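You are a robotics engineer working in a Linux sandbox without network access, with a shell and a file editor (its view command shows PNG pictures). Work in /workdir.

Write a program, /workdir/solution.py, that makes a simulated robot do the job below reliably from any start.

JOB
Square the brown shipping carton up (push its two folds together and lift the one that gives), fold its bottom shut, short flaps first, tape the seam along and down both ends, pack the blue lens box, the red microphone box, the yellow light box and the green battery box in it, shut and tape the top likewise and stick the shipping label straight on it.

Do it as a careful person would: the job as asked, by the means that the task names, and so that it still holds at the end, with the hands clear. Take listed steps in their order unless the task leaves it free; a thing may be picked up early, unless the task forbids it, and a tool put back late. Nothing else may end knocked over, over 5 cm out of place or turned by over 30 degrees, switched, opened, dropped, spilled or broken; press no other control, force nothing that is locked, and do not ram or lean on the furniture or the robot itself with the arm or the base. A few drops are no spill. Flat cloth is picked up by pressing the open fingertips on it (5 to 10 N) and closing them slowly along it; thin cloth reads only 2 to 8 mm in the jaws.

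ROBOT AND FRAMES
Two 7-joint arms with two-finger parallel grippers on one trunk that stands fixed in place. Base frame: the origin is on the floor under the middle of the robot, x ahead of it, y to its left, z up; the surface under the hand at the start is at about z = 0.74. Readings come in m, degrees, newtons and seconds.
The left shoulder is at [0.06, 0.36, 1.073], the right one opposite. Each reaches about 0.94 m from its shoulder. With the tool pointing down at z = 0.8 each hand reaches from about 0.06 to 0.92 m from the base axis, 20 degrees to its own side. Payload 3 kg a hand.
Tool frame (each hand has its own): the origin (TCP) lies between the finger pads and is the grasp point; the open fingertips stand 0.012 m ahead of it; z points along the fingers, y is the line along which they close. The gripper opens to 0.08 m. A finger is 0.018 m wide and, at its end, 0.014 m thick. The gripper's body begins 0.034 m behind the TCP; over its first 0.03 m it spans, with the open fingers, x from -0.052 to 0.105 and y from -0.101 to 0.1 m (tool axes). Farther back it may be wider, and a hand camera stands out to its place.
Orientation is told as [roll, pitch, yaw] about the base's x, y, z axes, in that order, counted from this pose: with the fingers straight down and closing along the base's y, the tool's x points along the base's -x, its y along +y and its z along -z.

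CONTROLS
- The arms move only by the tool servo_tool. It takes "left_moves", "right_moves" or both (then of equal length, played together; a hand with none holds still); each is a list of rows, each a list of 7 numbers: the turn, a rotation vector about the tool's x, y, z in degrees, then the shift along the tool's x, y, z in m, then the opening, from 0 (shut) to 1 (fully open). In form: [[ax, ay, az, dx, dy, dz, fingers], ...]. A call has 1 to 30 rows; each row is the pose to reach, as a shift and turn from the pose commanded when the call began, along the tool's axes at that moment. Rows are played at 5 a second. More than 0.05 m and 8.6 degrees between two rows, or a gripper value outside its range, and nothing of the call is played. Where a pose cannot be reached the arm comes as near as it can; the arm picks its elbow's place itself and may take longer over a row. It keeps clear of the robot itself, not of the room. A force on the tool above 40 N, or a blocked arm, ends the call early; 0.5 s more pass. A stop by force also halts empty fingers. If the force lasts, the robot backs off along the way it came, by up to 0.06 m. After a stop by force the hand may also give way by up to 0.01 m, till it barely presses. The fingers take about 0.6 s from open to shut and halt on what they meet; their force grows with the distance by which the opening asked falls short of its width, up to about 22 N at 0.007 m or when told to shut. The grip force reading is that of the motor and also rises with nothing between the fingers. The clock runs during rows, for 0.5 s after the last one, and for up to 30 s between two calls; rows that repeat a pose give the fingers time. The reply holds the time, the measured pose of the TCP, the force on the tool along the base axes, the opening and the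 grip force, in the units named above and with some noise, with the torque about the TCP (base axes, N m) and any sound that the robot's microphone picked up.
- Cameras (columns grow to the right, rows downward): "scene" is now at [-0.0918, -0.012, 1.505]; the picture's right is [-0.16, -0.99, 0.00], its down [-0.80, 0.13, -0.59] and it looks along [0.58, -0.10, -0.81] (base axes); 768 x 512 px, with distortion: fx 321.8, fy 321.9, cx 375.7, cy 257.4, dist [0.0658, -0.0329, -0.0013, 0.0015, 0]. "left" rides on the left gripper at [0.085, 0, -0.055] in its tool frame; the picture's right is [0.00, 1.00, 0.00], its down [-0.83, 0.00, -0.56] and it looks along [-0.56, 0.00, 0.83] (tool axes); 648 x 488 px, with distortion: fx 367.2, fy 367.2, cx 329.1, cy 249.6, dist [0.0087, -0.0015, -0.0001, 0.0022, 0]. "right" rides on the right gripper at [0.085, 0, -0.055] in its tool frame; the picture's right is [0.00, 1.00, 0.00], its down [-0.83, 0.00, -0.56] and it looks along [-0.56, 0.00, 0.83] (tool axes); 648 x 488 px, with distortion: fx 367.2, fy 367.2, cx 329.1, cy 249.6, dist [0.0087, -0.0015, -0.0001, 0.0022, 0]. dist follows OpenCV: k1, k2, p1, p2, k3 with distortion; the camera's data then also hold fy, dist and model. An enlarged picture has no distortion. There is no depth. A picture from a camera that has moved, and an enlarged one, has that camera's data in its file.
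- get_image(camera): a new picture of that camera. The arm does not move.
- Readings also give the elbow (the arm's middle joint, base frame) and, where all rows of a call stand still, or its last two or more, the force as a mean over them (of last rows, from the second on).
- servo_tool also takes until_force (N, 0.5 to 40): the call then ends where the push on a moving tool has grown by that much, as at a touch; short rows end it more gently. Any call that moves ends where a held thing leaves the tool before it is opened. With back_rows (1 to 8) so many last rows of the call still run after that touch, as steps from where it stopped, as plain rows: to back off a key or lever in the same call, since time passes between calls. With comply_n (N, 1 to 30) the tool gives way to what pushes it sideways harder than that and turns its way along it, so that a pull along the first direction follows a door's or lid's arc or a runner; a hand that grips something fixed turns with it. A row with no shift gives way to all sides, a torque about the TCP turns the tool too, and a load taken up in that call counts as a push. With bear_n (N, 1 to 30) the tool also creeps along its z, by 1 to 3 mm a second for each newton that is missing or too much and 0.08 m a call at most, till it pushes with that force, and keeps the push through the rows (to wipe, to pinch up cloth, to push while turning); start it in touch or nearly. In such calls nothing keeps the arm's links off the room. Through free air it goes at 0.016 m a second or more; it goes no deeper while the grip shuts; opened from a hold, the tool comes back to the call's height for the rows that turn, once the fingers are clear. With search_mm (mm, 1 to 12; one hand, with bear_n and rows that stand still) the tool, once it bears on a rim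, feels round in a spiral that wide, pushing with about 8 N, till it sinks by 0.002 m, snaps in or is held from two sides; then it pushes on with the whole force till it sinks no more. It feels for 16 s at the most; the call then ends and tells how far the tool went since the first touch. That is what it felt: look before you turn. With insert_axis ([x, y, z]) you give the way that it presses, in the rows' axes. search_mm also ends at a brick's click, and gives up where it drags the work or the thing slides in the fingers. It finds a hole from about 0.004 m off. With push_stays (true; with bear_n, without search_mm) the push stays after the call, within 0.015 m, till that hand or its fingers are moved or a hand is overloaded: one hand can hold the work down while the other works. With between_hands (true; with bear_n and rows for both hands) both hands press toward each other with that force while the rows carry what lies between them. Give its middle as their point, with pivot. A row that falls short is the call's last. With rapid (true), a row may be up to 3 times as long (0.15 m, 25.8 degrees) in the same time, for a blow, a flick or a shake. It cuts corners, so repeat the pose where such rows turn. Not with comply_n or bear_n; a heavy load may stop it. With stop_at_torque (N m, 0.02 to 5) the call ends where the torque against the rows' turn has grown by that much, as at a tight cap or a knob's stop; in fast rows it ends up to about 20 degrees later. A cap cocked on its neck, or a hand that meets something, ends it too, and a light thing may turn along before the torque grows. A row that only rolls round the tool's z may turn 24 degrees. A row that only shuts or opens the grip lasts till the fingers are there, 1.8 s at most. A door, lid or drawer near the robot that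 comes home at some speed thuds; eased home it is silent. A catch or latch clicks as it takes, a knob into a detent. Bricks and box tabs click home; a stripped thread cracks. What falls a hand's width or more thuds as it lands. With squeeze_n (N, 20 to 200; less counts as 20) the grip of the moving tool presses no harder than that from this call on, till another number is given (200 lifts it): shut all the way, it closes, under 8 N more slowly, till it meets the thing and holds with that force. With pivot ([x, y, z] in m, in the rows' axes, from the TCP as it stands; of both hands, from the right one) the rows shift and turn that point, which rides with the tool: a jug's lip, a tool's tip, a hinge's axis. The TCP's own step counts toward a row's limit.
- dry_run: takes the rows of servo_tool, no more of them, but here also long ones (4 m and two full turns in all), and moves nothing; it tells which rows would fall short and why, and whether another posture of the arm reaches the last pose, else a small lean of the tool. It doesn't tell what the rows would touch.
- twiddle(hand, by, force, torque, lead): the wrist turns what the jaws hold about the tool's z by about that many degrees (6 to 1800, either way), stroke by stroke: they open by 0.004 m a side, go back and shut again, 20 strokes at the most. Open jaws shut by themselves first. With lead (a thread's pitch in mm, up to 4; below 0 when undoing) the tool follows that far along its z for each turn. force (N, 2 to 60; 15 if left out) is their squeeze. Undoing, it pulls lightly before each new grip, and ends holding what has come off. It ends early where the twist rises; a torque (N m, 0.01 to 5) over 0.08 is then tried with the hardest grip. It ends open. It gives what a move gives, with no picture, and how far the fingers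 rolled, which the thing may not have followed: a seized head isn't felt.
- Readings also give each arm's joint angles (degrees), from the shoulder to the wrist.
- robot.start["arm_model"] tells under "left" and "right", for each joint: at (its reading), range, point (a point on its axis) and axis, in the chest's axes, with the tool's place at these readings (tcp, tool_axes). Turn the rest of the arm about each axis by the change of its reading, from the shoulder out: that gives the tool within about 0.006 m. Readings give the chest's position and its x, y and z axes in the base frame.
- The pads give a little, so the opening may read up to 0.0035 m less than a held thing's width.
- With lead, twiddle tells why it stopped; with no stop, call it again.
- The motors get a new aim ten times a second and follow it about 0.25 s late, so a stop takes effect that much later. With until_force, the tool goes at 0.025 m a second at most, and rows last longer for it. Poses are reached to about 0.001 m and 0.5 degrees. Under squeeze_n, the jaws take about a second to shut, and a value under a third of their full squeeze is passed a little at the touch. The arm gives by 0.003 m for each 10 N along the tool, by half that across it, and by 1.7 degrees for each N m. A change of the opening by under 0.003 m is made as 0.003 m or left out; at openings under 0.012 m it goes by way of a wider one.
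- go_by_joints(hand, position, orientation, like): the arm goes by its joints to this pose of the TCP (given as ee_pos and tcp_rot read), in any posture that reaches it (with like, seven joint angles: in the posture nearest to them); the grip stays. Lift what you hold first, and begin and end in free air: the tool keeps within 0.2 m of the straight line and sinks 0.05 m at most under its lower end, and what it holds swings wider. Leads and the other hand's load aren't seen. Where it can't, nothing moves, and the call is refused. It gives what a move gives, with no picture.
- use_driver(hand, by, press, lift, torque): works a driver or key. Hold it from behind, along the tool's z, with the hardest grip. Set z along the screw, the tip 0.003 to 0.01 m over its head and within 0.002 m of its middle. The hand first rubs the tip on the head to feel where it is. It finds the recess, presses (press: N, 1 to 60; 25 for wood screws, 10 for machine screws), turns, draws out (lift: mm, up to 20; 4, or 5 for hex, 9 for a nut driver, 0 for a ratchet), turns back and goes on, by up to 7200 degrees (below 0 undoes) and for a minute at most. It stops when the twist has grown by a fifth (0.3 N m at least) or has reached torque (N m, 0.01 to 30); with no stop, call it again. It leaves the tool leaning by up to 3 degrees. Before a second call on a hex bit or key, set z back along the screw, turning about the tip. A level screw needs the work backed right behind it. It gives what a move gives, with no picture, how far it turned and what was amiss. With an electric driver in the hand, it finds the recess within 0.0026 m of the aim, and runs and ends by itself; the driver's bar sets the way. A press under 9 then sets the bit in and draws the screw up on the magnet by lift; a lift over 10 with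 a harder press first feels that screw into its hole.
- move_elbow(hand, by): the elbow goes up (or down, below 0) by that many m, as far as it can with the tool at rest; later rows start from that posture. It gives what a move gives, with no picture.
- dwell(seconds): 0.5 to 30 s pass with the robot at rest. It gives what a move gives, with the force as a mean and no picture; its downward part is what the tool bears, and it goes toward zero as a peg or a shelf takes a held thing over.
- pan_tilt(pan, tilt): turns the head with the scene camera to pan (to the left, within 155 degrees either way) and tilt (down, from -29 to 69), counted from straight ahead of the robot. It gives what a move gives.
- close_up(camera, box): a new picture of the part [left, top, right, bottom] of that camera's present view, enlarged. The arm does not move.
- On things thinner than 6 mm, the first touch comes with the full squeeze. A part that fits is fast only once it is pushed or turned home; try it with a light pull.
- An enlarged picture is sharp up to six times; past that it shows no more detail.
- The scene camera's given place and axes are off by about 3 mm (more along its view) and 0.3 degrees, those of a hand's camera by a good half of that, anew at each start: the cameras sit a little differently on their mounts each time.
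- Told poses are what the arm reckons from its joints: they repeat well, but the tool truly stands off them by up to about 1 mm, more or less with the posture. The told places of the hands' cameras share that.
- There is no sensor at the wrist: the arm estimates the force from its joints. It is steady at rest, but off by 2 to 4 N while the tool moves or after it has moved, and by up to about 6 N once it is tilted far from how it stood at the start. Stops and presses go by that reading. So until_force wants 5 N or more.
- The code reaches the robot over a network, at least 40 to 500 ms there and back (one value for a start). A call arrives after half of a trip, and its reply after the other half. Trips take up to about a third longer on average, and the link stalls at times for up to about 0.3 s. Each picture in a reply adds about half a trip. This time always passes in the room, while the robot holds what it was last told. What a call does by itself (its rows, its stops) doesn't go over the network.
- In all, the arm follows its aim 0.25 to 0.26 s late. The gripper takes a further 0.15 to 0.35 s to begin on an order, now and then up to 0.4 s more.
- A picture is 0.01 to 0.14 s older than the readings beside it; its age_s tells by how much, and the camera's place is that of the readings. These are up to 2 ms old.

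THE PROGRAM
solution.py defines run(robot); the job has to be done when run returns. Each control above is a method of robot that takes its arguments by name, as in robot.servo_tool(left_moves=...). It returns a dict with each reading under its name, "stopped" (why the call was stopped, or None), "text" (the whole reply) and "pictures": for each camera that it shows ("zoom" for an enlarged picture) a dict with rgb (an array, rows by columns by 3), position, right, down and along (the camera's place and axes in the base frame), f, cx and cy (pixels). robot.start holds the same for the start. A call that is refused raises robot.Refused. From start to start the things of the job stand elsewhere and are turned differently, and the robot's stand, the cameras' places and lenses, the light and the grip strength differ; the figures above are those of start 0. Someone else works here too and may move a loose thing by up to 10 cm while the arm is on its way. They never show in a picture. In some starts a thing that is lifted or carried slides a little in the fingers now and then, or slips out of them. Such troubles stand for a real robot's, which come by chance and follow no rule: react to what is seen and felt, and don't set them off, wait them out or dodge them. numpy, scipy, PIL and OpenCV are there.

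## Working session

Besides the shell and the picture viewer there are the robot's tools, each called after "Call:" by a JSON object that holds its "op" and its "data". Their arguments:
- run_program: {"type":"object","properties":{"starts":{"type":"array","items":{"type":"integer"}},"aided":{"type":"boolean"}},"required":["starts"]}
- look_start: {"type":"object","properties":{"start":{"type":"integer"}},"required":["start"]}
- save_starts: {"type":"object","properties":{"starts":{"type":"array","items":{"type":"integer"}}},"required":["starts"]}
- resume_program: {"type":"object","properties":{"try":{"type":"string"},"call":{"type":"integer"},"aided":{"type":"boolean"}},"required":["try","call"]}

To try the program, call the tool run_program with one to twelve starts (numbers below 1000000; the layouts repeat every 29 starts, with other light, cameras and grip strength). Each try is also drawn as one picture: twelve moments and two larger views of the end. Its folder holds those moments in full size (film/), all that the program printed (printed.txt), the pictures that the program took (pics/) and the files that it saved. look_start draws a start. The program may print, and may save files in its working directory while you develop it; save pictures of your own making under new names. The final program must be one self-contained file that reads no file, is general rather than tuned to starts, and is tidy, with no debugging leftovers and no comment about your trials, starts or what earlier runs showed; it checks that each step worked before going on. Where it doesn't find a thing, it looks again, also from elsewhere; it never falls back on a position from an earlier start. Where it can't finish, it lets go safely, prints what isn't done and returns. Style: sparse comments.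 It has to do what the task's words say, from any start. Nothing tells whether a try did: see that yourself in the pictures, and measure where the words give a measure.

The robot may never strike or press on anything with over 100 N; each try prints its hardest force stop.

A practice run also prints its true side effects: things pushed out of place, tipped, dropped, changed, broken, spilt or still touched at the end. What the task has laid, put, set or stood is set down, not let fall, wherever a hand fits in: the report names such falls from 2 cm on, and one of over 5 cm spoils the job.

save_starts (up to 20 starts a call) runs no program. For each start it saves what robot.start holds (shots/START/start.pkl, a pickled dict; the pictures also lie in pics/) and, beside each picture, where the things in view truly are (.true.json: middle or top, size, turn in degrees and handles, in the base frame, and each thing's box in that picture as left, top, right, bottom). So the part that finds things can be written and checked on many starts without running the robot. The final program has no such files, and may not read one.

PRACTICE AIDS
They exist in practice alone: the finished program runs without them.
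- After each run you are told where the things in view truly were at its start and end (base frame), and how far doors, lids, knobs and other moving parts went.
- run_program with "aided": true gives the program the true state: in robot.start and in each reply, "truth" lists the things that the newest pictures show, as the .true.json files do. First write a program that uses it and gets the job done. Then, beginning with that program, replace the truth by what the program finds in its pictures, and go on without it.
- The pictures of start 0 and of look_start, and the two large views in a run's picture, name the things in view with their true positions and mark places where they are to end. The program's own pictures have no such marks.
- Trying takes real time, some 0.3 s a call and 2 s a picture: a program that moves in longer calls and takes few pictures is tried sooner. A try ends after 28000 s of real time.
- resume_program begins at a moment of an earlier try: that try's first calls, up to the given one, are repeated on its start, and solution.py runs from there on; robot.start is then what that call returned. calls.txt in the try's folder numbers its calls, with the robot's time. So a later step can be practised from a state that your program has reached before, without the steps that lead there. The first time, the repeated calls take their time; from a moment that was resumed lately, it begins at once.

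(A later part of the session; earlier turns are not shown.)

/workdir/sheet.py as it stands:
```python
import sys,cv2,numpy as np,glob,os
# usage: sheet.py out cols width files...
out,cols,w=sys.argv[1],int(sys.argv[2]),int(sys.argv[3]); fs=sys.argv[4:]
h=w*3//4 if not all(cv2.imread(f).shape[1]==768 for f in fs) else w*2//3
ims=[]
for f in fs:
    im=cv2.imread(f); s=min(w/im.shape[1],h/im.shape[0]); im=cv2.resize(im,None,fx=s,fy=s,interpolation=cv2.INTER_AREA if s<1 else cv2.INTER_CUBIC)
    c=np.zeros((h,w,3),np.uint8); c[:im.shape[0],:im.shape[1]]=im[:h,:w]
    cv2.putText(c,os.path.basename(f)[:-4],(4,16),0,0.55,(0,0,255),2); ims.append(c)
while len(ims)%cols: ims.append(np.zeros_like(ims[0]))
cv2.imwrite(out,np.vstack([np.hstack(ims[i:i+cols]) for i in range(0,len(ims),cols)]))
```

```bash
cd /workdir && wc -l solution.py src/*.py && cat src/d_job.py | head -700
```

```text
  1236 solution.py
   328 src/a_rig.py
   293 src/b_view.py
   614 src/d_job.py
   122 src/x_dbg.py
  2593 total
def diagonal(angle):
    """The distance between the two folds of the carton when it is opened by this angle."""
    return math.sqrt(LENGTH ** 2 + WIDTH ** 2 + 2 * LENGTH * WIDTH * cos(angle)) + CARD * sin(angle / 2)


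def on_flap(box, out, long, angle, reach, lean, inside=False):
    """Open fingertips side by side on a flap that is folded inward by angle, reach from its crease."""
    crease = box.at + out * ((WIDTH if long else LENGTH) + CARD) / 2 - (0 if long else CARD) * UP
    along, face = UP * cos(angle) - out * sin(angle), out * cos(angle) + UP * sin(angle)
    R = leaning(out, lean)
    return crease + reach * along + (-TIP if inside else TIP) * face - 0.005 * R[:, 2], R, 1.0


def pressing(point, R, opening=1.0):
    return point - TIP * R[:, 2], R, opening


def gun_pose(box, back, height, handle, slid=0.0, aside=0.0):
    """The hand that holds the gun's roller back from the carton's middle, above its top, the handle raised so far."""
    travel = -box.ahead
    along, across = travel * cos(handle) + UP * sin(handle), UP * cos(handle) - travel * sin(handle)
    roller = box.at + back * travel - aside * box.left + (height + 0.003) * UP
    return roller + along * (GUN_ROLLER[0] + slid) - across * GUN_ROLLER[1], axes(np.cross(along, across), across)


def pinching(spot):
    """The hand that holds the label by its near end, the jaws sloping down ahead."""
    R = leaning(-spot.ahead, 42, -spot.left)
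    return turn(R[:, 1] * np.sign(R[2, 1]), -45) @ R


def watching(spot):
    """The hand that looks at the label, ready to pinch it."""
    return spot.at - 0.085 * spot.ahead + 0.06 * spot.left + 0.11 * UP, pinching(spot), 0.5


class Job:
    def __init__(self, robot):
        self.rig = Rig(robot)
        self.arms = self.left, self.right = self.rig.arms
        self.box = None

    # Looking

    def above(self, spot, z, lean=20, span=0.19):
        """Both hands over a spot, their cameras looking in from either side."""
        return {a: (level(spot.at, z) + a.side * span * spot.left, leaning(a.side * spot.left, lean), 1.0) for a in self.arms}

    def rise(self):
        self.rig.both({a: (level(a.p, max(a.p[2], 1.1)),) for a in self.arms}, speed=0.15, may_stop=True)

    def stand_back(self, span=0.4):
        self.rise()
        self.rig.both(self.above(Spot(vec(0.45, 0, 0), 0), 1.15, 10, span), hold=1, slack=0.05)

    def seek(self, model, spot, *stations, twist=0.0):
        """Come near a thing through these stations, looking from each; follow it if it has been moved."""
        for attempt in range(4):
            for station in stations:
                guess, poses = spot, station(spot)
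                if station is stations[0]:
                    self.rig.ready(poses, twist=twist)
                else:
                    self.rig.both(poses, hold=1)
                views = [self.rig.picture(arm.name) for arm in poses]
                spot = model.find(views, guess)
                if spot is None or spot.apart(guess) > 0.03 or abs(spot.yaw - guess.yaw) > 15:
                    break
            else:
                if model is CARTON:
                    self.views = views
                return spot
            if spot is None:
                self.stand_back(0.4 + 0.04 * attempt)
                spot = model.find([self.rig.head_view(guess.at, 0.35)], guess, 0.4) or guess
        raise Failed("the %s was not found" % model.name)

    def look(self, box):
        self.box = self.seek(CARTON, box, lambda spot: self.above(spot, spot.at[2] + 0.19))
        return self.box

    def find_label(self, guess):
        self.label = self.seek(LABEL, guess, lambda spot: {self.right: self.above(spot, 1.02, 0, 0.04)[self.right]})

    def park(self, arm):
        self.rig.go(arm, self.above(self.box, self.box.at[2] + 0.22, span=0.32)[arm])

    def survey(self):
        def bench(label):
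            return Spot(level(label.at, TABLE) + 0.41 * label.left, label.yaw)

        def find(model, guess, radius):
            spot = model.find([view], guess, radius)
            check(spot, "the %s was not found" % model.name)
            return spot

        for attempt, (aside, span) in enumerate(((0.0, 0.4), (-0.2, 0.5), (0.2, 0.5))):
            self.stand_back(span)
            view = self.rig.head_view(vec(0.55, aside, TABLE), 0.42 + abs(aside))
            try:
                flat = self.flat = find(FLAT, Spot(vec(0.55, 0, TABLE), 0), 0.5)
                gun = self.gun = find(GUN, Spot(level(flat.at, GUN_HEIGHT) - vec(0, 0.3, 0), 0), 0.3)
                tray = level(flat.at, TRAY_FLOOR) + vec(0, 0.33, 0)
                self.goods = {item.name: find(item_model(item), Lying(tray, 0, item.size), 0.3) for item in ITEMS}
                break
            except Failed:
                if attempt == 2:
                    raise
        self.rig.calibrate()
        guess = Spot(level(gun.at + 0.0885 * gun.ahead - 0.106 * gun.left, LABEL_HEIGHT), gun.yaw)
        self.find_label(guess)
        self.bench = bench(self.label)
        self.backstop = self.bench.at[0] + backstop(view, bench(guess) if guess.apart(self.label) < 0.03 else self.bench)

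    def on_bench(self, x, z):
        return level(self.bench.at + self.bench.ahead * (x - self.bench.at[0]) / self.bench.ahead[0], z)

    def work_place(self, rim):
        """Where the right arm can draw the gun along the seam, clear of what stands behind."""
        at = self.on_bench(min(0.55, self.backstop - (0.19 if rim == HIGH_RIM else 0.225), self.bench.at[0] - 0.01), rim)
        at[1] = np.clip(0.04 + 0.4 * (0.55 - at[0]), at[1] - 0.04, at[1] + 0.11)
        return Spot(at, 0.0)

    # Squaring up

    def slide_flat(self, flat, goal):
        def press(spot, heights):
            return {a: (level(spot.at, z) + a.side * 0.115 * spot.left, leaning(a.side * spot.left, a.side * 6), 1.0) for a, z in zip(self.arms, heights)}

        heights = TABLE + 0.0215, TABLE + 0.0255
        self.rig.both(raised(press(flat, heights), 0.03))
        self.rig.bear(press(flat, heights), 9)
        heights = [a.p[2] for a in self.arms]
        self.rig.both(*[press(flat.toward(goal, k / 3), heights) for k in (1, 2, 3)], speed=0.08, spin=15, hold=1)
        self.rig.both(raised(press(goal, heights), 0.03), speed=0.1)

    def by_folds(self, spot, angle, push, heights, tilts, roll=0):
        """The fingertips in the carton's two folds."""
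        span = math.sqrt(diagonal(angle) ** 2 - (heights[0] - heights[1]) ** 2)
        folds = [level(spot.at, TABLE + h) + a.side * span / 2 * spot.left for a, h in zip(self.arms, heights)]
        poses = {}
        for arm, fold, other, tilt in zip(self.arms, folds, folds[::-1], tilts):
            R = turn(spot.left, roll) @ leaning(arm.side * spot.left, tilt)
            poses[arm] = (fold + push * unit(other - fold) - R @ vec(-0.009, 0, TIP), R, 0.6)
        return poses

    def squeeze(self, spot):
        return (self.left.force - self.right.force) @ spot.left / 2

    @contextmanager
    def carrying(self):
        """Should the work with both hands fail, lower the carton till it rests and part the hands."""
        try:
            yield
        except Failed:
            self.rig.both({a: (a.p - max(0.0, min(0.14, a.p[2] - 0.76)) * UP,) for a in self.arms}, speed=0.025, until_force=TOUCH, may_stop=True)
            apart = unit(level(self.left.p - self.right.p, 0))
            self.rig.both({a: (a.p + 0.02 * a.side * apart,) for a in self.arms}, speed=0.04, may_stop=True)
            raise

    def lay_out(self):
        """Slide the flat carton to where there is room for the fingers at both folds."""
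        back = np.clip(self.bench.at[0] - 0.38, 0.125, 0.15)
        goal = Spot(self.bench.at - back * self.bench.ahead + 0.005 * self.bench.left, self.bench.yaw)
        for _ in range(4):
            flat = self.flat = self.seek(FLAT, self.flat, lambda spot: self.above(replace(spot, at=spot.at + 0.03 * spot.ahead), 0.98, 10))
            if abs((flat.at - goal.at) @ goal.left) < 0.008 and flat.apart(goal) < 0.02 and abs(flat.yaw - goal.yaw) < 4:
                return flat
            self.slide_flat(flat, goal)
            self.flat = goal
        raise Failed("the flat carton would not slide into place")

    def square_up(self):
        if self.box is None:
            flat = self.lay_out()
            with self.carrying():
                self.open_up(flat)
                box = self.stand_up(flat)
            self.look(box)
        check(abs(self.box.shear) < 12, "the carton does not stand square")

    def open_up(self, flat):
        rig = self.rig
        low, upright = (0.0015, 0.007), (0, -8)
        beside = self.by_folds(flat, 0, -0.008, low, upright)
        rig.both(raised(beside, 0.03), slack=0.03)
        rig.both(beside, speed=0.06, hold=1)
        free, push = self.squeeze(flat), 0.009
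        for _ in range(3):
            rig.both(self.by_folds(flat, 0, push, low, upright), speed=0.012, hold=1)
            missing = 26 - (self.squeeze(flat) - free)
            if abs(missing) < 2.5:
                break
            push += np.clip(0.0004 * missing, -0.003, 0.003)
        check(missing < 12, "the fingers missed the carton's folds")
        rig.both(self.by_folds(flat, 0, push, (0.0215, low[1]), upright), speed=0.01)
        rig.both(self.by_folds(flat, 10, 0.010, (0.04, low[1]), upright), self.by_folds(flat, 15, 0.007, (0.06, low[1]), upright), speed=0.03)
        rig.both(self.by_folds(flat, 20, 0.005, (0.09, 0.03), (0, 0)), self.by_folds(flat, 32, 0.003, (0.13, 0.12), (10, 10)), speed=0.025, spin=8, hold=1)
        check(self.squeeze(flat) - free < 15, "the carton did not open")

    def stand_up(self, flat):
        """Turn the opened carton bottom up in the air, fold it past square so that it springs back square, set it down."""
        def held(spot, angle, height=0.2, tilt=85, roll=90, push=0.003):
            return self.by_folds(spot, angle, push, (height, height), (tilt, tilt), roll)

        rig = self.rig
        x = min(0.56, self.bench.at[0] - 0.03, self.backstop - 0.18)
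        middle = Spot(self.on_bench(min(x, self.bench.at[0] - 0.07), TABLE), flat.yaw)
        place = Spot(self.on_bench(x, TABLE), -27.0)
        rig.both(held(flat.toward(middle, 0.5), 40, 0.17, 20, 0), held(middle, 45, tilt=45, roll=0), speed=0.05, spin=12)
        rig.both(*[held(middle, 45, tilt=tilt, roll=0) for tilt in (65, 85)], speed=0.05, spin=20)
        rig.both(*[held(middle, 50, roll=roll) for roll in (30, 60, 90)], speed=0.05, spin=30)
        rig.both(*[held(middle.toward(place, max(0, angle - 80) / 56), angle, 0.2 - 0.04 * (angle - 50) / 86, push=0.002)
                   for angle in range(66, 137, 14)], speed=0.05, spin=20, hold=2)
        rig.both(held(place, 128, 0.15), held(place, 118, 0.133), speed=0.04, hold=1)
        rig.both(*[held(place, angle, 0.133, push=0.002) for angle in (100, 85, 68)], speed=0.05, hold=1)
        rig.both(held(place, 60, 0.2), held(place, 55, 0.24))
        return Box(level(place.at, HIGH_RIM), place.yaw + 54)

    # Folding

    def fold_short_flaps(self):
        """Crease them far past flat, so that they stay down."""
        rig, box = self.rig, self.box
        ends = {self.left: box.ahead, self.right: -box.ahead}

        def short(angle, reach, lean):
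            poses = {}
            for arm, out in ends.items():
                R = leaning(out, lean * (1.3 if arm is self.left else 0.5), arm.side * box.left)
                along, face = UP * cos(angle) - out * sin(angle), out * cos(angle) + UP * sin(angle)
                finger = R @ vec(0, -0.047 * np.sign(R[:, 1] @ out), 0.005)
                poses[arm] = (box.at + out * LENGTH / 2 + reach * along + TIP * face - finger, R, 1.0)
            return poses

        def creased(gap):
            return {a: (box.at + out * (LENGTH / 2 + 0.04 - gap) - 0.022 * UP, leaning(out, 0, a.side * box.left), 1.0)
                    for a, out in ends.items()}

        rig.both(raised(short(-15, 0.06, 0), 0.1), short(-15, 0.06, 0))
        way = [short(*a) for a in ((10, 0.06, 0), (30, 0.06, 10), (45, 0.058, 20), (60, 0.052, 28), (75, 0.045, 28), (90, 0.04, 28),
                                   (105, 0.039, 28), (120, 0.038, 28), (140, 0.035, 20), (155, 0.032, 8))]
        rig.both(*way, creased(0.012), speed=0.05, spin=25)
        rig.both(creased(0.001), speed=0.02, hold=2)
        rig.both(*way[:3:-1], speed=0.08)
        rig.both(raised(way[4], 0.1), raised(short(0, 0.06, 0), 0.1))
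        check(min(self.look(replace(box, flaps=(0, 0, 93, 93))).flaps[2:]) > 25, "a short flap is still up")

    def fold_long_flaps(self):
        rig, box = self.rig, self.box
        rig.both(raised(self.long_flaps(box, -20, 0.06, 15), 0.05), self.long_flaps(box, -20, 0.06, 15))
        rig.both(*[self.long_flaps(box, angle, 0.055, 20 + angle / 5) for angle in (0, 15, 30, 45, 60, 75, 88)], speed=0.05, hold=2)
        self.leave_flaps(box)

    def long_flaps(self, box, angle, reach, lean, inside=False):
        return {a: on_flap(box, a.side * box.left, True, angle, reach, lean, inside) for a in self.arms}

    def leave_flaps(self, box):
        self.rig.both(self.long_flaps(box, 60, 0.06, 35), self.long_flaps(box, 25, 0.07, 30), speed=0.12)
        flaps = self.look(replace(box, flaps=(43, 43, 90, 90))).flaps
        check(min(flaps[:2]) > 25 and min(flaps[2:]) > 45, "the flaps are not folded in")

    def spread_flaps(self):
        rig, box = self.rig, self.box
        inside = [self.long_flaps(box, angle, 0.06, 20, True) for angle in (8, -10, -30, -50, -70, -85)]
        rig.both(raised(inside[0], 0.08))
        rig.both(inside[0], speed=0.1)
        rig.both(*inside[1:], speed=0.06, hold=1)
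        rig.both(inside[3], self.long_flaps(box, -20, 0.075, 20, True), raised(self.long_flaps(box, -20, 0.075, 20, True), 0.05), speed=0.15)
        check(max(self.look(replace(box, flaps=(-41, -41, 0, 0))).flaps[:2]) < -20, "the long flaps are in the way")

    def fold_top(self):
        rig, box, left, right = self.rig, self.look(self.box), self.left, self.right

        def short(angle, reach):
            return {left: on_flap(box, -box.ahead, False, angle * 1.035, reach, max(0, angle / 14)),
                    right: on_flap(box, box.ahead, False, angle, reach, 20 + angle / 10)}

        def long(arm, angle, reach=0.058, lean=45):
            return on_flap(box, arm.side * box.left, True, angle, reach, lean)

        def fold_long(arm):
            p, R, g = long(arm, -55, 0.062, 50)
            rig.go(arm, (p + 0.03 * arm.side * box.left + 0.09 * UP, R, g), (p + 0.03 * arm.side * box.left + 0.02 * UP,), (p,), speed=0.15)
            rig.go(arm, *[long(arm, angle) for angle in (-35, -15, 0, 20, 40, 55)], speed=0.06, hold=1)

        check(max(box.flaps[:2]) < -20, "the long flaps are in the way")
        halfway = self.above(Spot(box.at, box.yaw + 45), box.at[2] + 0.19, 5, 0.16)
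< truncated lines 295-338 >
...lf.clasp(place, z, -0.01, tilt), speed=0.04)
        rig.both(self.clasp(place, z + 0.03, -0.03, tilt), self.clasp(place, z + 0.15, -0.05, tilt))
        self.look(replace(box, at=place.at, yaw=place.yaw))

    def turn_over(self):
        rig, box = self.rig, self.box
        place = Spot(self.on_bench(min(0.535 - self.bench.at[1] / 4, self.work_place(LOW_RIM).at[0]), LOW_RIM), 0.0)
        if box.at[2] == HIGH_RIM:
            self.take_by_walls(box, HIGH_RIM - 0.054, 50)
            z = TABLE + 0.057
            with self.carrying():
                rig.both(self.clasp(box, 0.94, 0.005, 50), speed=0.08)
                rig.both(*[self.clasp(box, 0.94, 0.005, tilt) for tilt in (60, 70, 80, 90)], spin=25)
                rig.both(*[self.clasp(box, 0.94, 0.005, 90, roll) for roll in range(30, 181, 30)], spin=30)
                self.box = Box(place.at, place.yaw)
                rig.both(self.clasp(box, 0.94, 0.005, 100, 180), self.clasp(place, 0.94, 0.005, 115, 180), speed=0.08, spin=25)
                rig.both(self.clasp(place, z + 0.012, 0.005, 115, 180), speed=0.08, hold=1)
            rig.both(self.clasp(place, z + 0.001, 0.005, 115, 180), speed=0.01, hold=2, may_stop=True)
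            rig.both(self.clasp(place, z, -0.01, 115, 180), self.clasp(place, z + 0.05, -0.04, 115, 180), speed=0.08)
            rig.both(self.clasp(place, 1.02, -0.1, 115, 180), {a: (None, leaning(a.side * place.left, 40, -place.ahead)) for a in self.arms})
            self.look(self.box)
        check(max(self.box.flaps) < 20, "the carton does not stand open")

    # Taping

    def pick(self, arm, grasp, width, name):
        """Close on a thing that is this wide; grasp gives the hand's pose at a height over it."""
        rig, opening = self.rig, grasp(0.0)[2]
        rig.go(arm, grasp(0.0), speed=0.025, hold=1, until_force=TOUCH)
        rig.grip(arm, 0.0)
        if abs(arm.width - width) > 0.005:
            rig.grip(arm, 0.08 * opening)
            raise Failed("the grip on the %s missed" % name)

    def put_back(self, arm, grasp, height):
        rig = self.rig
        rig.go(arm, grasp(height)[:2], grasp(0.04)[:2], speed=0.15, spin=30, slack=0.03)
        rig.go(arm, grasp(0.0)[:2], speed=0.02, hold=1, until_force=TOUCH, may_stop=True)
        rig.grip(arm, 0.08 * grasp(0.0)[2])
        rig.go(arm, grasp(0.2), slack=0.03)

    def tape(self):
        rig, arm = self.rig, self.right

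        def grasp(gun, lift):
            return gun.at + lift * UP, leaning(-gun.ahead, 0), 0.6

        place = self.work_place(self.box.at[2])
        for _ in range(2):
            if self.box.apart(place) > 0.01 or abs(self.box.yaw) > 3:
                self.carry_to(place)
        rig.go(arm, grasp(self.gun, max(0.15, arm.p[2] - GUN_HEIGHT)))
        self.gun = self.seek(GUN, self.gun, *[lambda spot, lift=lift: {arm: grasp(spot, lift)} for lift in (0.15, 0.05)])
        self.pick(arm, partial(grasp, self.gun), GUN_HANDLE, GUN.name)
        self.handle = handle_widths(rig.picture(arm.name))
        height = 0.05
        try:
            rig.go(arm, grasp(self.gun, height)[:1], speed=0.05)
            self.gun_droop()
            height = 0.33
            rig.go(arm, grasp(self.gun, 0.3)[:1], speed=0.06)
            self.draw_tape()
        finally:
            if arm.width > GUN_HANDLE / 2:
                self.put_back(arm, partial(grasp, self.gun), height)
        self.inspect_tape()

    def gun_droop(self):
        """How far the roller has sunk away from the hand, as the handle's rear came nearer to the camera."""
        rear, front = handle_widths(self.rig.picture(self.right.name)) / self.handle - 1
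        check(-0.07 < min(rear, front) and max(rear, front) < 0.14, "the tape gun has slid in the fingers")
        return 0.13 * max(0.0, rear)

    def inspect_tape(self):
        rig, box = self.rig, self.look(replace(self.box, flaps=(90, 90, 90, 90)))
        check(min(box.flaps[:2]) > 58, "the tape does not hold the flaps")
        for arm, end in zip(self.arms, (1, -1)):
            home = arm.p, arm.R
            rig.go(arm, (box.at + end * LENGTH / 2 * box.ahead + 0.11 * UP, leaning(end * box.ahead, 0)), hold=1, slack=0.03)
            view = rig.picture(arm.name)
            rig.go(arm, home, slack=0.03)
            check(min(tape_cover(view, box, end)) > 0.75, "the tape is incomplete")

    def draw_tape(self):
        rig, box, left, right = self.rig, self.box, self.left, self.right
        try:
            self.stroke()
        except Failed:
            for arm in (right, left):
                rig.go(arm, (arm.p + 0.12 * UP,), speed=0.05, may_stop=True)
            raise
        finally:
            rig.go(left, self.above(box, box.at[2] + 0.19)[left])
            rig.go(right, gun_pose(box, 0, 0.09, 90))

    def stroke(self):
        """Roll up the far end, along the seam and down the near end and cut, while the left hand holds the carton."""
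        rig, box, left, right = self.rig, self.box, self.left, self.right
        top, end, slid = box.at + 0.002 * UP, LENGTH / 2, 0.0

        def roll(*points, **options):
            rig.go(right, *[gun_pose(box, *point, slid, droop) for point in points], hold=1, **options)
            check(abs(right.width - GUN_HANDLE) < 0.005, "the tape gun is loose in the hand")

        across = pressing(top - 0.06 * box.ahead, leaning(-box.ahead, 20), 0.85)
        beside = pressing(top + 0.062 * box.left, leaning(box.left, 35))
        p, R = gun_pose(box, -end - 0.027, 0.1, 97)
        rig.move({right: [(p - 0.12 * box.left, R), (p,)],
                  left: [(across[0] + 0.16 * UP + 0.1 * box.left + 0.04 * box.ahead,) + across[1:], ()]}, speed=0.15, spin=30)
        rig.go(left, (across[0] + 0.13 * UP,), (across[0] + 0.07 * UP,))
        rig.bear({left: across}, 16)
        droop = self.gun_droop()
        roll((-end - 0.025, -0.04, 102), speed=0.08)
        # The handle gives in the jaws, so the roller bears on this wall only while it is pushed in and a little down.
        for back, height in ((-end - 0.003, -0.045), (-end - 0.001, -0.032), (-end + 0.001, -0.012)):
            rig.heard.clear()
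            for more in (0.0, 0.004, 0.008):
                roll((back + more - 0.006, height + 0.007, 102), (back + more, height + more / 4, 102), speed=0.025)
                if rig.hears("rip"):
                    break
        roll((-end - 0.002, 0.012, 102), (-end + 0.008, 0.017, 94), speed=0.025, spin=15)
        landing = gun_pose(box, -end + 0.008, 0.007, 94, aside=droop)
        rig.bear({right: landing}, 8)
        slid = (right.p - landing[0])[2]
        roll((-0.04, 0.007, 88), speed=0.04, spin=15)
        rig.go(left, (across[0] + 0.065 * UP,), (beside[0] + 0.075 * UP + 0.06 * box.left - 0.05 * box.ahead,),
               (beside[0] + 0.04 * UP + 0.02 * box.left,) + beside[1:])
        rig.bear({left: beside}, 16)
        roll((0.05, 0.007, 62), (end - 0.005, 0.007, 36), speed=0.05, spin=15)
        # The roller keeps wide of the edge, where it would wedge.
        roll((end + 0.002, 0.008, 34), (end + 0.014, 0.006, 24), (end + 0.019, -0.009, 14), speed=0.03, spin=20)
        roll((end + 0.009, -0.011, 14), (end + 0.0065, -0.043, 14), (end + 0.008, -0.043, 30), speed=0.025, spin=20)
        rig.heard.clear()
        for handle, push in ((48, 0.003), (55, 0.006), (61, 0.009), (61, 0.014)):
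            roll((end - push + 0.0255 * sin(handle) - 0.0113 * cos(handle), -0.043, handle), speed=0.03, spin=15)
            if rig.hears("snap"):
                break
        roll((end + 0.03, -0.042, handle), (end + 0.025, 0.06, 65), speed=0.08)
        rig.go(left, (left.p + 0.05 * UP,))

    # Packing

    def pack(self, item):
        rig, arm = self.rig, self.left

        def grasp(spot, lift):
            camera = spot.left if item.by_ends else spot.ahead if far else -spot.ahead
            return spot.at + (spot.size[2] + lift) * UP, leaning(-camera, item.lean, camera), min(1.0, (item.grip(spot) + 0.016) / 0.08)

        if is_packed(self.views, self.box, item):
            return
        spot = self.goods[item.name]
        far = spot.at[0] > 0.69
        self.park(self.right)
        rig.go(arm, grasp(spot, 0.2), slack=0.05)
        spot = self.goods[item.name] = self.seek(item_model(item), spot, *[lambda at, lift=lift: {arm: grasp(at, lift)} for lift in (0.12, 0.045)], twist=30)
        self.pick(arm, partial(grasp, spot), item.grip(spot), item.name)
        try:
            rig.go(arm, grasp(spot, 0.03)[:1], speed=0.05)
            rig.go(arm, grasp(spot, 0.2)[:1], speed=0.15, slack=0.03)
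            self.put_in(item, spot)
        except Failed:
            self.rise()
            if arm.g == 0 and arm.width > item.grip(spot) / 2:
                self.put_back(arm, partial(grasp, spot), 0.2)
            raise
        check(is_packed([rig.picture(arm.name)], self.box, item), "the %s is not in the carton" % item.name)

    def put_in(self, item, spot):
        rig, arm, box = self.rig, self.left, self.box
        ahead, left, height = item.place
        upright = leaning(-box.left, item.lean, box.left)
        over = box.at + left * box.left
        goal = level(over + ahead * box.ahead, TABLE + height + spot.size[2])
        if not item.tip:
            over = over + ahead * box.ahead
        rig.ready({arm: (over + 0.14 * UP, upright)}, twist=35)
        rig.go(arm, (over + 0.02 * UP,), speed=0.08)
        rig.go(arm, (goal, turn(box.left, item.tip) @ upright), speed=0.025, spin=15, hold=2, until_force=TOUCH, may_stop=True)
        check(arm.width > item.grip(spot) / 2 and arm.p[2] < goal[2] + 0.025, "the %s does not go in" % item.name)
        rig.grip(arm, item.grip(spot) + 0.012)
        rig.go(arm, (arm.p + 0.02 * UP,), (over + 0.02 * UP, upright), (over + 0.14 * UP,), speed=0.08, spin=25)

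    # Labelling

    def take_label(self):
        rig, arm = self.rig, self.right
        rig.go(arm, (self.box.at + 0.19 * UP - 0.06 * self.box.left, pinching(self.box), 0.5), (watching(self.label)[0] + 0.03 * UP,))
        try:
            label = self.label = self.seek(LABEL, self.label, lambda spot: {arm: watching(spot)})
        except Failed:
            self.find_label(self.label)
            raise
        bend = label.at + (LABEL_END - LABEL_SIZE[0] / 2) * label.ahead

        def lifting(angle, opening, below=0.0):
            """The lower pad under the label's free end, which is bent up by angle."""
            end = bend + LABEL_END * (UP * sin(angle) - label.ahead * cos(angle))
            along, across = label.ahead * cos(48) - UP * sin(48), label.ahead * sin(48) + UP * cos(48)
            return end + 0.005 * along + (opening / 2 - below) * across, pinching(label), opening / 0.08

        p, R, g = lifting(0, 0.04, 0.004)
        rig.go(arm, (p - 0.035 * label.ahead + 0.05 * UP, R, g), (p - 0.035 * label.ahead,))
        rig.go(arm, (p,), speed=0.05, hold=1)
        rig.go(arm, *[lifting(*a) for a in ((0, 0.04), (16, 0.04), (32, 0.04), (40, 0.03), (45, 0.02), (48, 0.012), (50, 0.0))], speed=0.01, hold=4)
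        rig.go(arm, (arm.p + 0.012 * label.ahead + 0.035 * UP,), (arm.p + 0.025 * label.ahead + 0.135 * UP,), speed=0.05, hold=2)

    def lay_label(self):
        rig, arm, box = self.rig, self.right, self.box
        place = Spot(box.at + 0.002 * UP - 0.04 * box.left - 0.03 * box.ahead, box.yaw)
        far = place.at + (LABEL_SIZE[0] / 2 - 0.004) * box.ahead

        def lay(back, height):
            return far - back * box.ahead + height * UP, pinching(box)

        self.park(self.left)
        self.take_label()
        for lowest in (0.024, 0.023, 0.023, 0.022):
            rig.go(arm, (*lay(0.067, 0.15), 0.0), lay(0.067, 0.12), speed=0.12, hold=4)
            rig.go(arm, lay(0.067, 0.085), lay(0.082, 0.055), lay(0.088, 0.038), speed=0.03)
            rig.go(arm, lay(0.093, lowest), speed=0.012, hold=5, may_stop=True)
            rig.grip(arm, 0.012)
            rig.go(arm, lay(0.125, 0.03), lay(0.15, 0.05), speed=0.025)
            rig.go(arm, lay(0.15, 0.11), watching(place), hold=1)
            label = LABEL.find([rig.picture(arm.name)], place, 0.0)
            if label and label.apart(place) < 0.04:
                self.label = label
                return
        raise Failed("the label is not on the carton")

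    def press_label(self):
        rig, arm, middle = self.rig, self.right, self.label.at
        R = leaning(-self.label.left, 0)
        self.park(self.left)
        rig.go(arm, (middle + 0.1 * UP, R, 1.0))
        for opening in (1.0, 0.52, 0.0):
            rig.go(arm, pressing(middle + 0.008 * UP, R, opening), speed=0.08, hold=3)
            rig.go(arm, pressing(middle - 0.003 * UP, R, opening), (None,), pressing(middle + 0.008 * UP, R, opening), speed=0.012, may_stop=True)
        rig.go(arm, (middle + 0.12 * UP,))
        box = self.look(self.box)
        label = LABEL.find(self.views, self.label, 0.0)
        check(label and abs(wrapped(label.yaw - box.yaw, 90)) < 8, "the label is not straight on the carton")

    def steps(self):
        return (("finding the things", self.survey), ("squaring the carton up", self.square_up),
                ("folding the bottom's short flaps", self.fold_short_flaps), ("folding the bottom's long flaps", self.fold_long_flaps),
                ("taping the bottom", self.tape), ("turning the carton over", self.turn_over), ("opening the top", self.spread_flaps),
                *[("packing the " + item.name, partial(self.pack, item)) for item in ITEMS],
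                ("folding the top shut", self.fold_top), ("taping the top", self.tape),
                ("laying the label on", self.lay_label), ("pressing the label down", self.press_label))

    def let_go(self):
        """Set down what a hand still holds, and lift both hands clear."""
        for arm in self.arms:
            if arm.g == 0 and arm.width > 0.01:
                self.rig.go(arm, (level(arm.p, TABLE),), speed=0.025, until_force=TOUCH, may_stop=True)
                self.rig.grip(arm, arm.width + 0.012)
        self.rise()
        self.rig.both({a: (None, None, 1.0) for a in self.arms}, hold=2)

    def attempt(self, step, tries=4):
        """Do a step, and again after a fresh look if it fails; returns the last trouble or None."""
        for again in range(tries):
            try:
                if again and self.box:
                    self.look(self.box)
                return step()
            except (Failed, self.rig.robot.Refused) as why:
                trouble = why
                with suppress(Failed):
                    self.let_go()
        return trouble


def run(robot):
    job = Job(robot)
    steps = job.steps()
    for i, (_, step) in enumerate(steps):
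        trouble = job.attempt(step)
        if trouble:
            print("Stopped: %s. Not done: %s." % (trouble, ", ".join(name for name, _ in steps[i:])))
            return
    print("The carton is packed, taped and labelled.")
```

```bash
cd /workdir && P=runs/080_start322/pics && python3 sheet.py /tmp/a.png 4 400 $P/{085,088,091,094,291,293,296,298,304,307,310,312,315,317,324,358}_right.png && sed -n 286,326p runs/080_start322/calls.txt | cut -c1-200; P=runs/080_start323/pics && python3 sheet.py /tmp/b.png 4 400 $P/{083,088,090,094,101,105,107,110,118,121,123,127,129,138,173,321}_right.png && sed -n 80,135p runs/080_start323/calls.txt | cut -c1-200
```

```text
286 516.2 s servo_tool
287 518.5 s servo_tool
288 521.9 s servo_tool
289 522.6 s servo_tool
290 524.2 s servo_tool
291 525.1 s servo_tool
292 527.9 s servo_tool
293 532.1 s servo_tool
294 533.6 s servo_tool
295 535.1 s servo_tool
296 538.9 s servo_tool
297 542.4 s servo_tool
298 546.6 s servo_tool
299 551.3 s servo_tool
300 554.1 s servo_tool
301 555.6 s servo_tool
302 558.4 s servo_tool
303 559.3 s servo_tool
304 561.0 s servo_tool
305 563.5 s servo_tool
306 567.2 s servo_tool
307 571.5 s servo_tool
308 574.2 s servo_tool
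309 576.3 s servo_tool
310 577.8 s servo_tool
311 580.8 s servo_tool
312 583.5 s go_by_joints
313 583.6 s get_image
314 583.7 s get_image
315 587.3 s servo_tool
316 587.3 s get_image
317 590.3 s servo_tool
318 593.5 s servo_tool
319 593.5 s get_image
320 596.5 s servo_tool
321 597.9 s servo_tool
322 602.5 s servo_tool
323 603.4 s servo_tool
324 603.5 s get_image
325 605.3 s servo_tool
326 606.8 s servo_tool
80 157.1 s get_image
81 160.9 s servo_tool
82 162.9 s servo_tool
83 163.2 s get_image
84 165.0 s servo_tool
85 165.3 s get_image
86 168.8 s servo_tool
87 171.2 s servo_tool
88 171.6 s get_image
89 173.5 s servo_tool
90 176.4 s servo_tool
91 178.6 s servo_tool
92 182.0 s servo_tool
93 182.4 s get_image
94 182.9 s get_image
95 186.8 s servo_tool
96 188.8 s servo_tool
97 189.1 s get_image
98 191.0 s servo_tool
99 191.2 s get_image
100 194.8 s servo_tool
101 197.1 s servo_tool
102 197.4 s get_image
103 199.4 s servo_tool
104 199.8 s get_image
105 205.0 s servo_tool
106 211.7 s servo_tool
107 213.6 s servo_tool
108 215.4 s servo_tool
109 217.2 s servo_tool
110 218.4 s servo_tool
111 219.7 s servo_tool
112 220.0 s get_image
113 223.9 s servo_tool
114 226.1 s servo_tool
115 228.5 s servo_tool
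116 231.1 s servo_tool
117 234.7 s servo_tool
118 235.8 s servo_tool
119 237.6 s servo_tool
120 240.5 s servo_tool
121 245.0 s servo_tool
122 246.5 s servo_tool
123 248.3 s servo_tool
124 249.7 s servo_tool
125 253.7 s servo_tool
126 257.5 s servo_tool
127 261.9 s servo_tool
128 266.9 s servo_tool
129 269.8 s servo_tool
130 273.1 s servo_tool
131 274.2 s servo_tool
132 276.2 s servo_tool
133 278.9 s servo_tool
134 283.8 s servo_tool
135 287.5 s servo_tool
```

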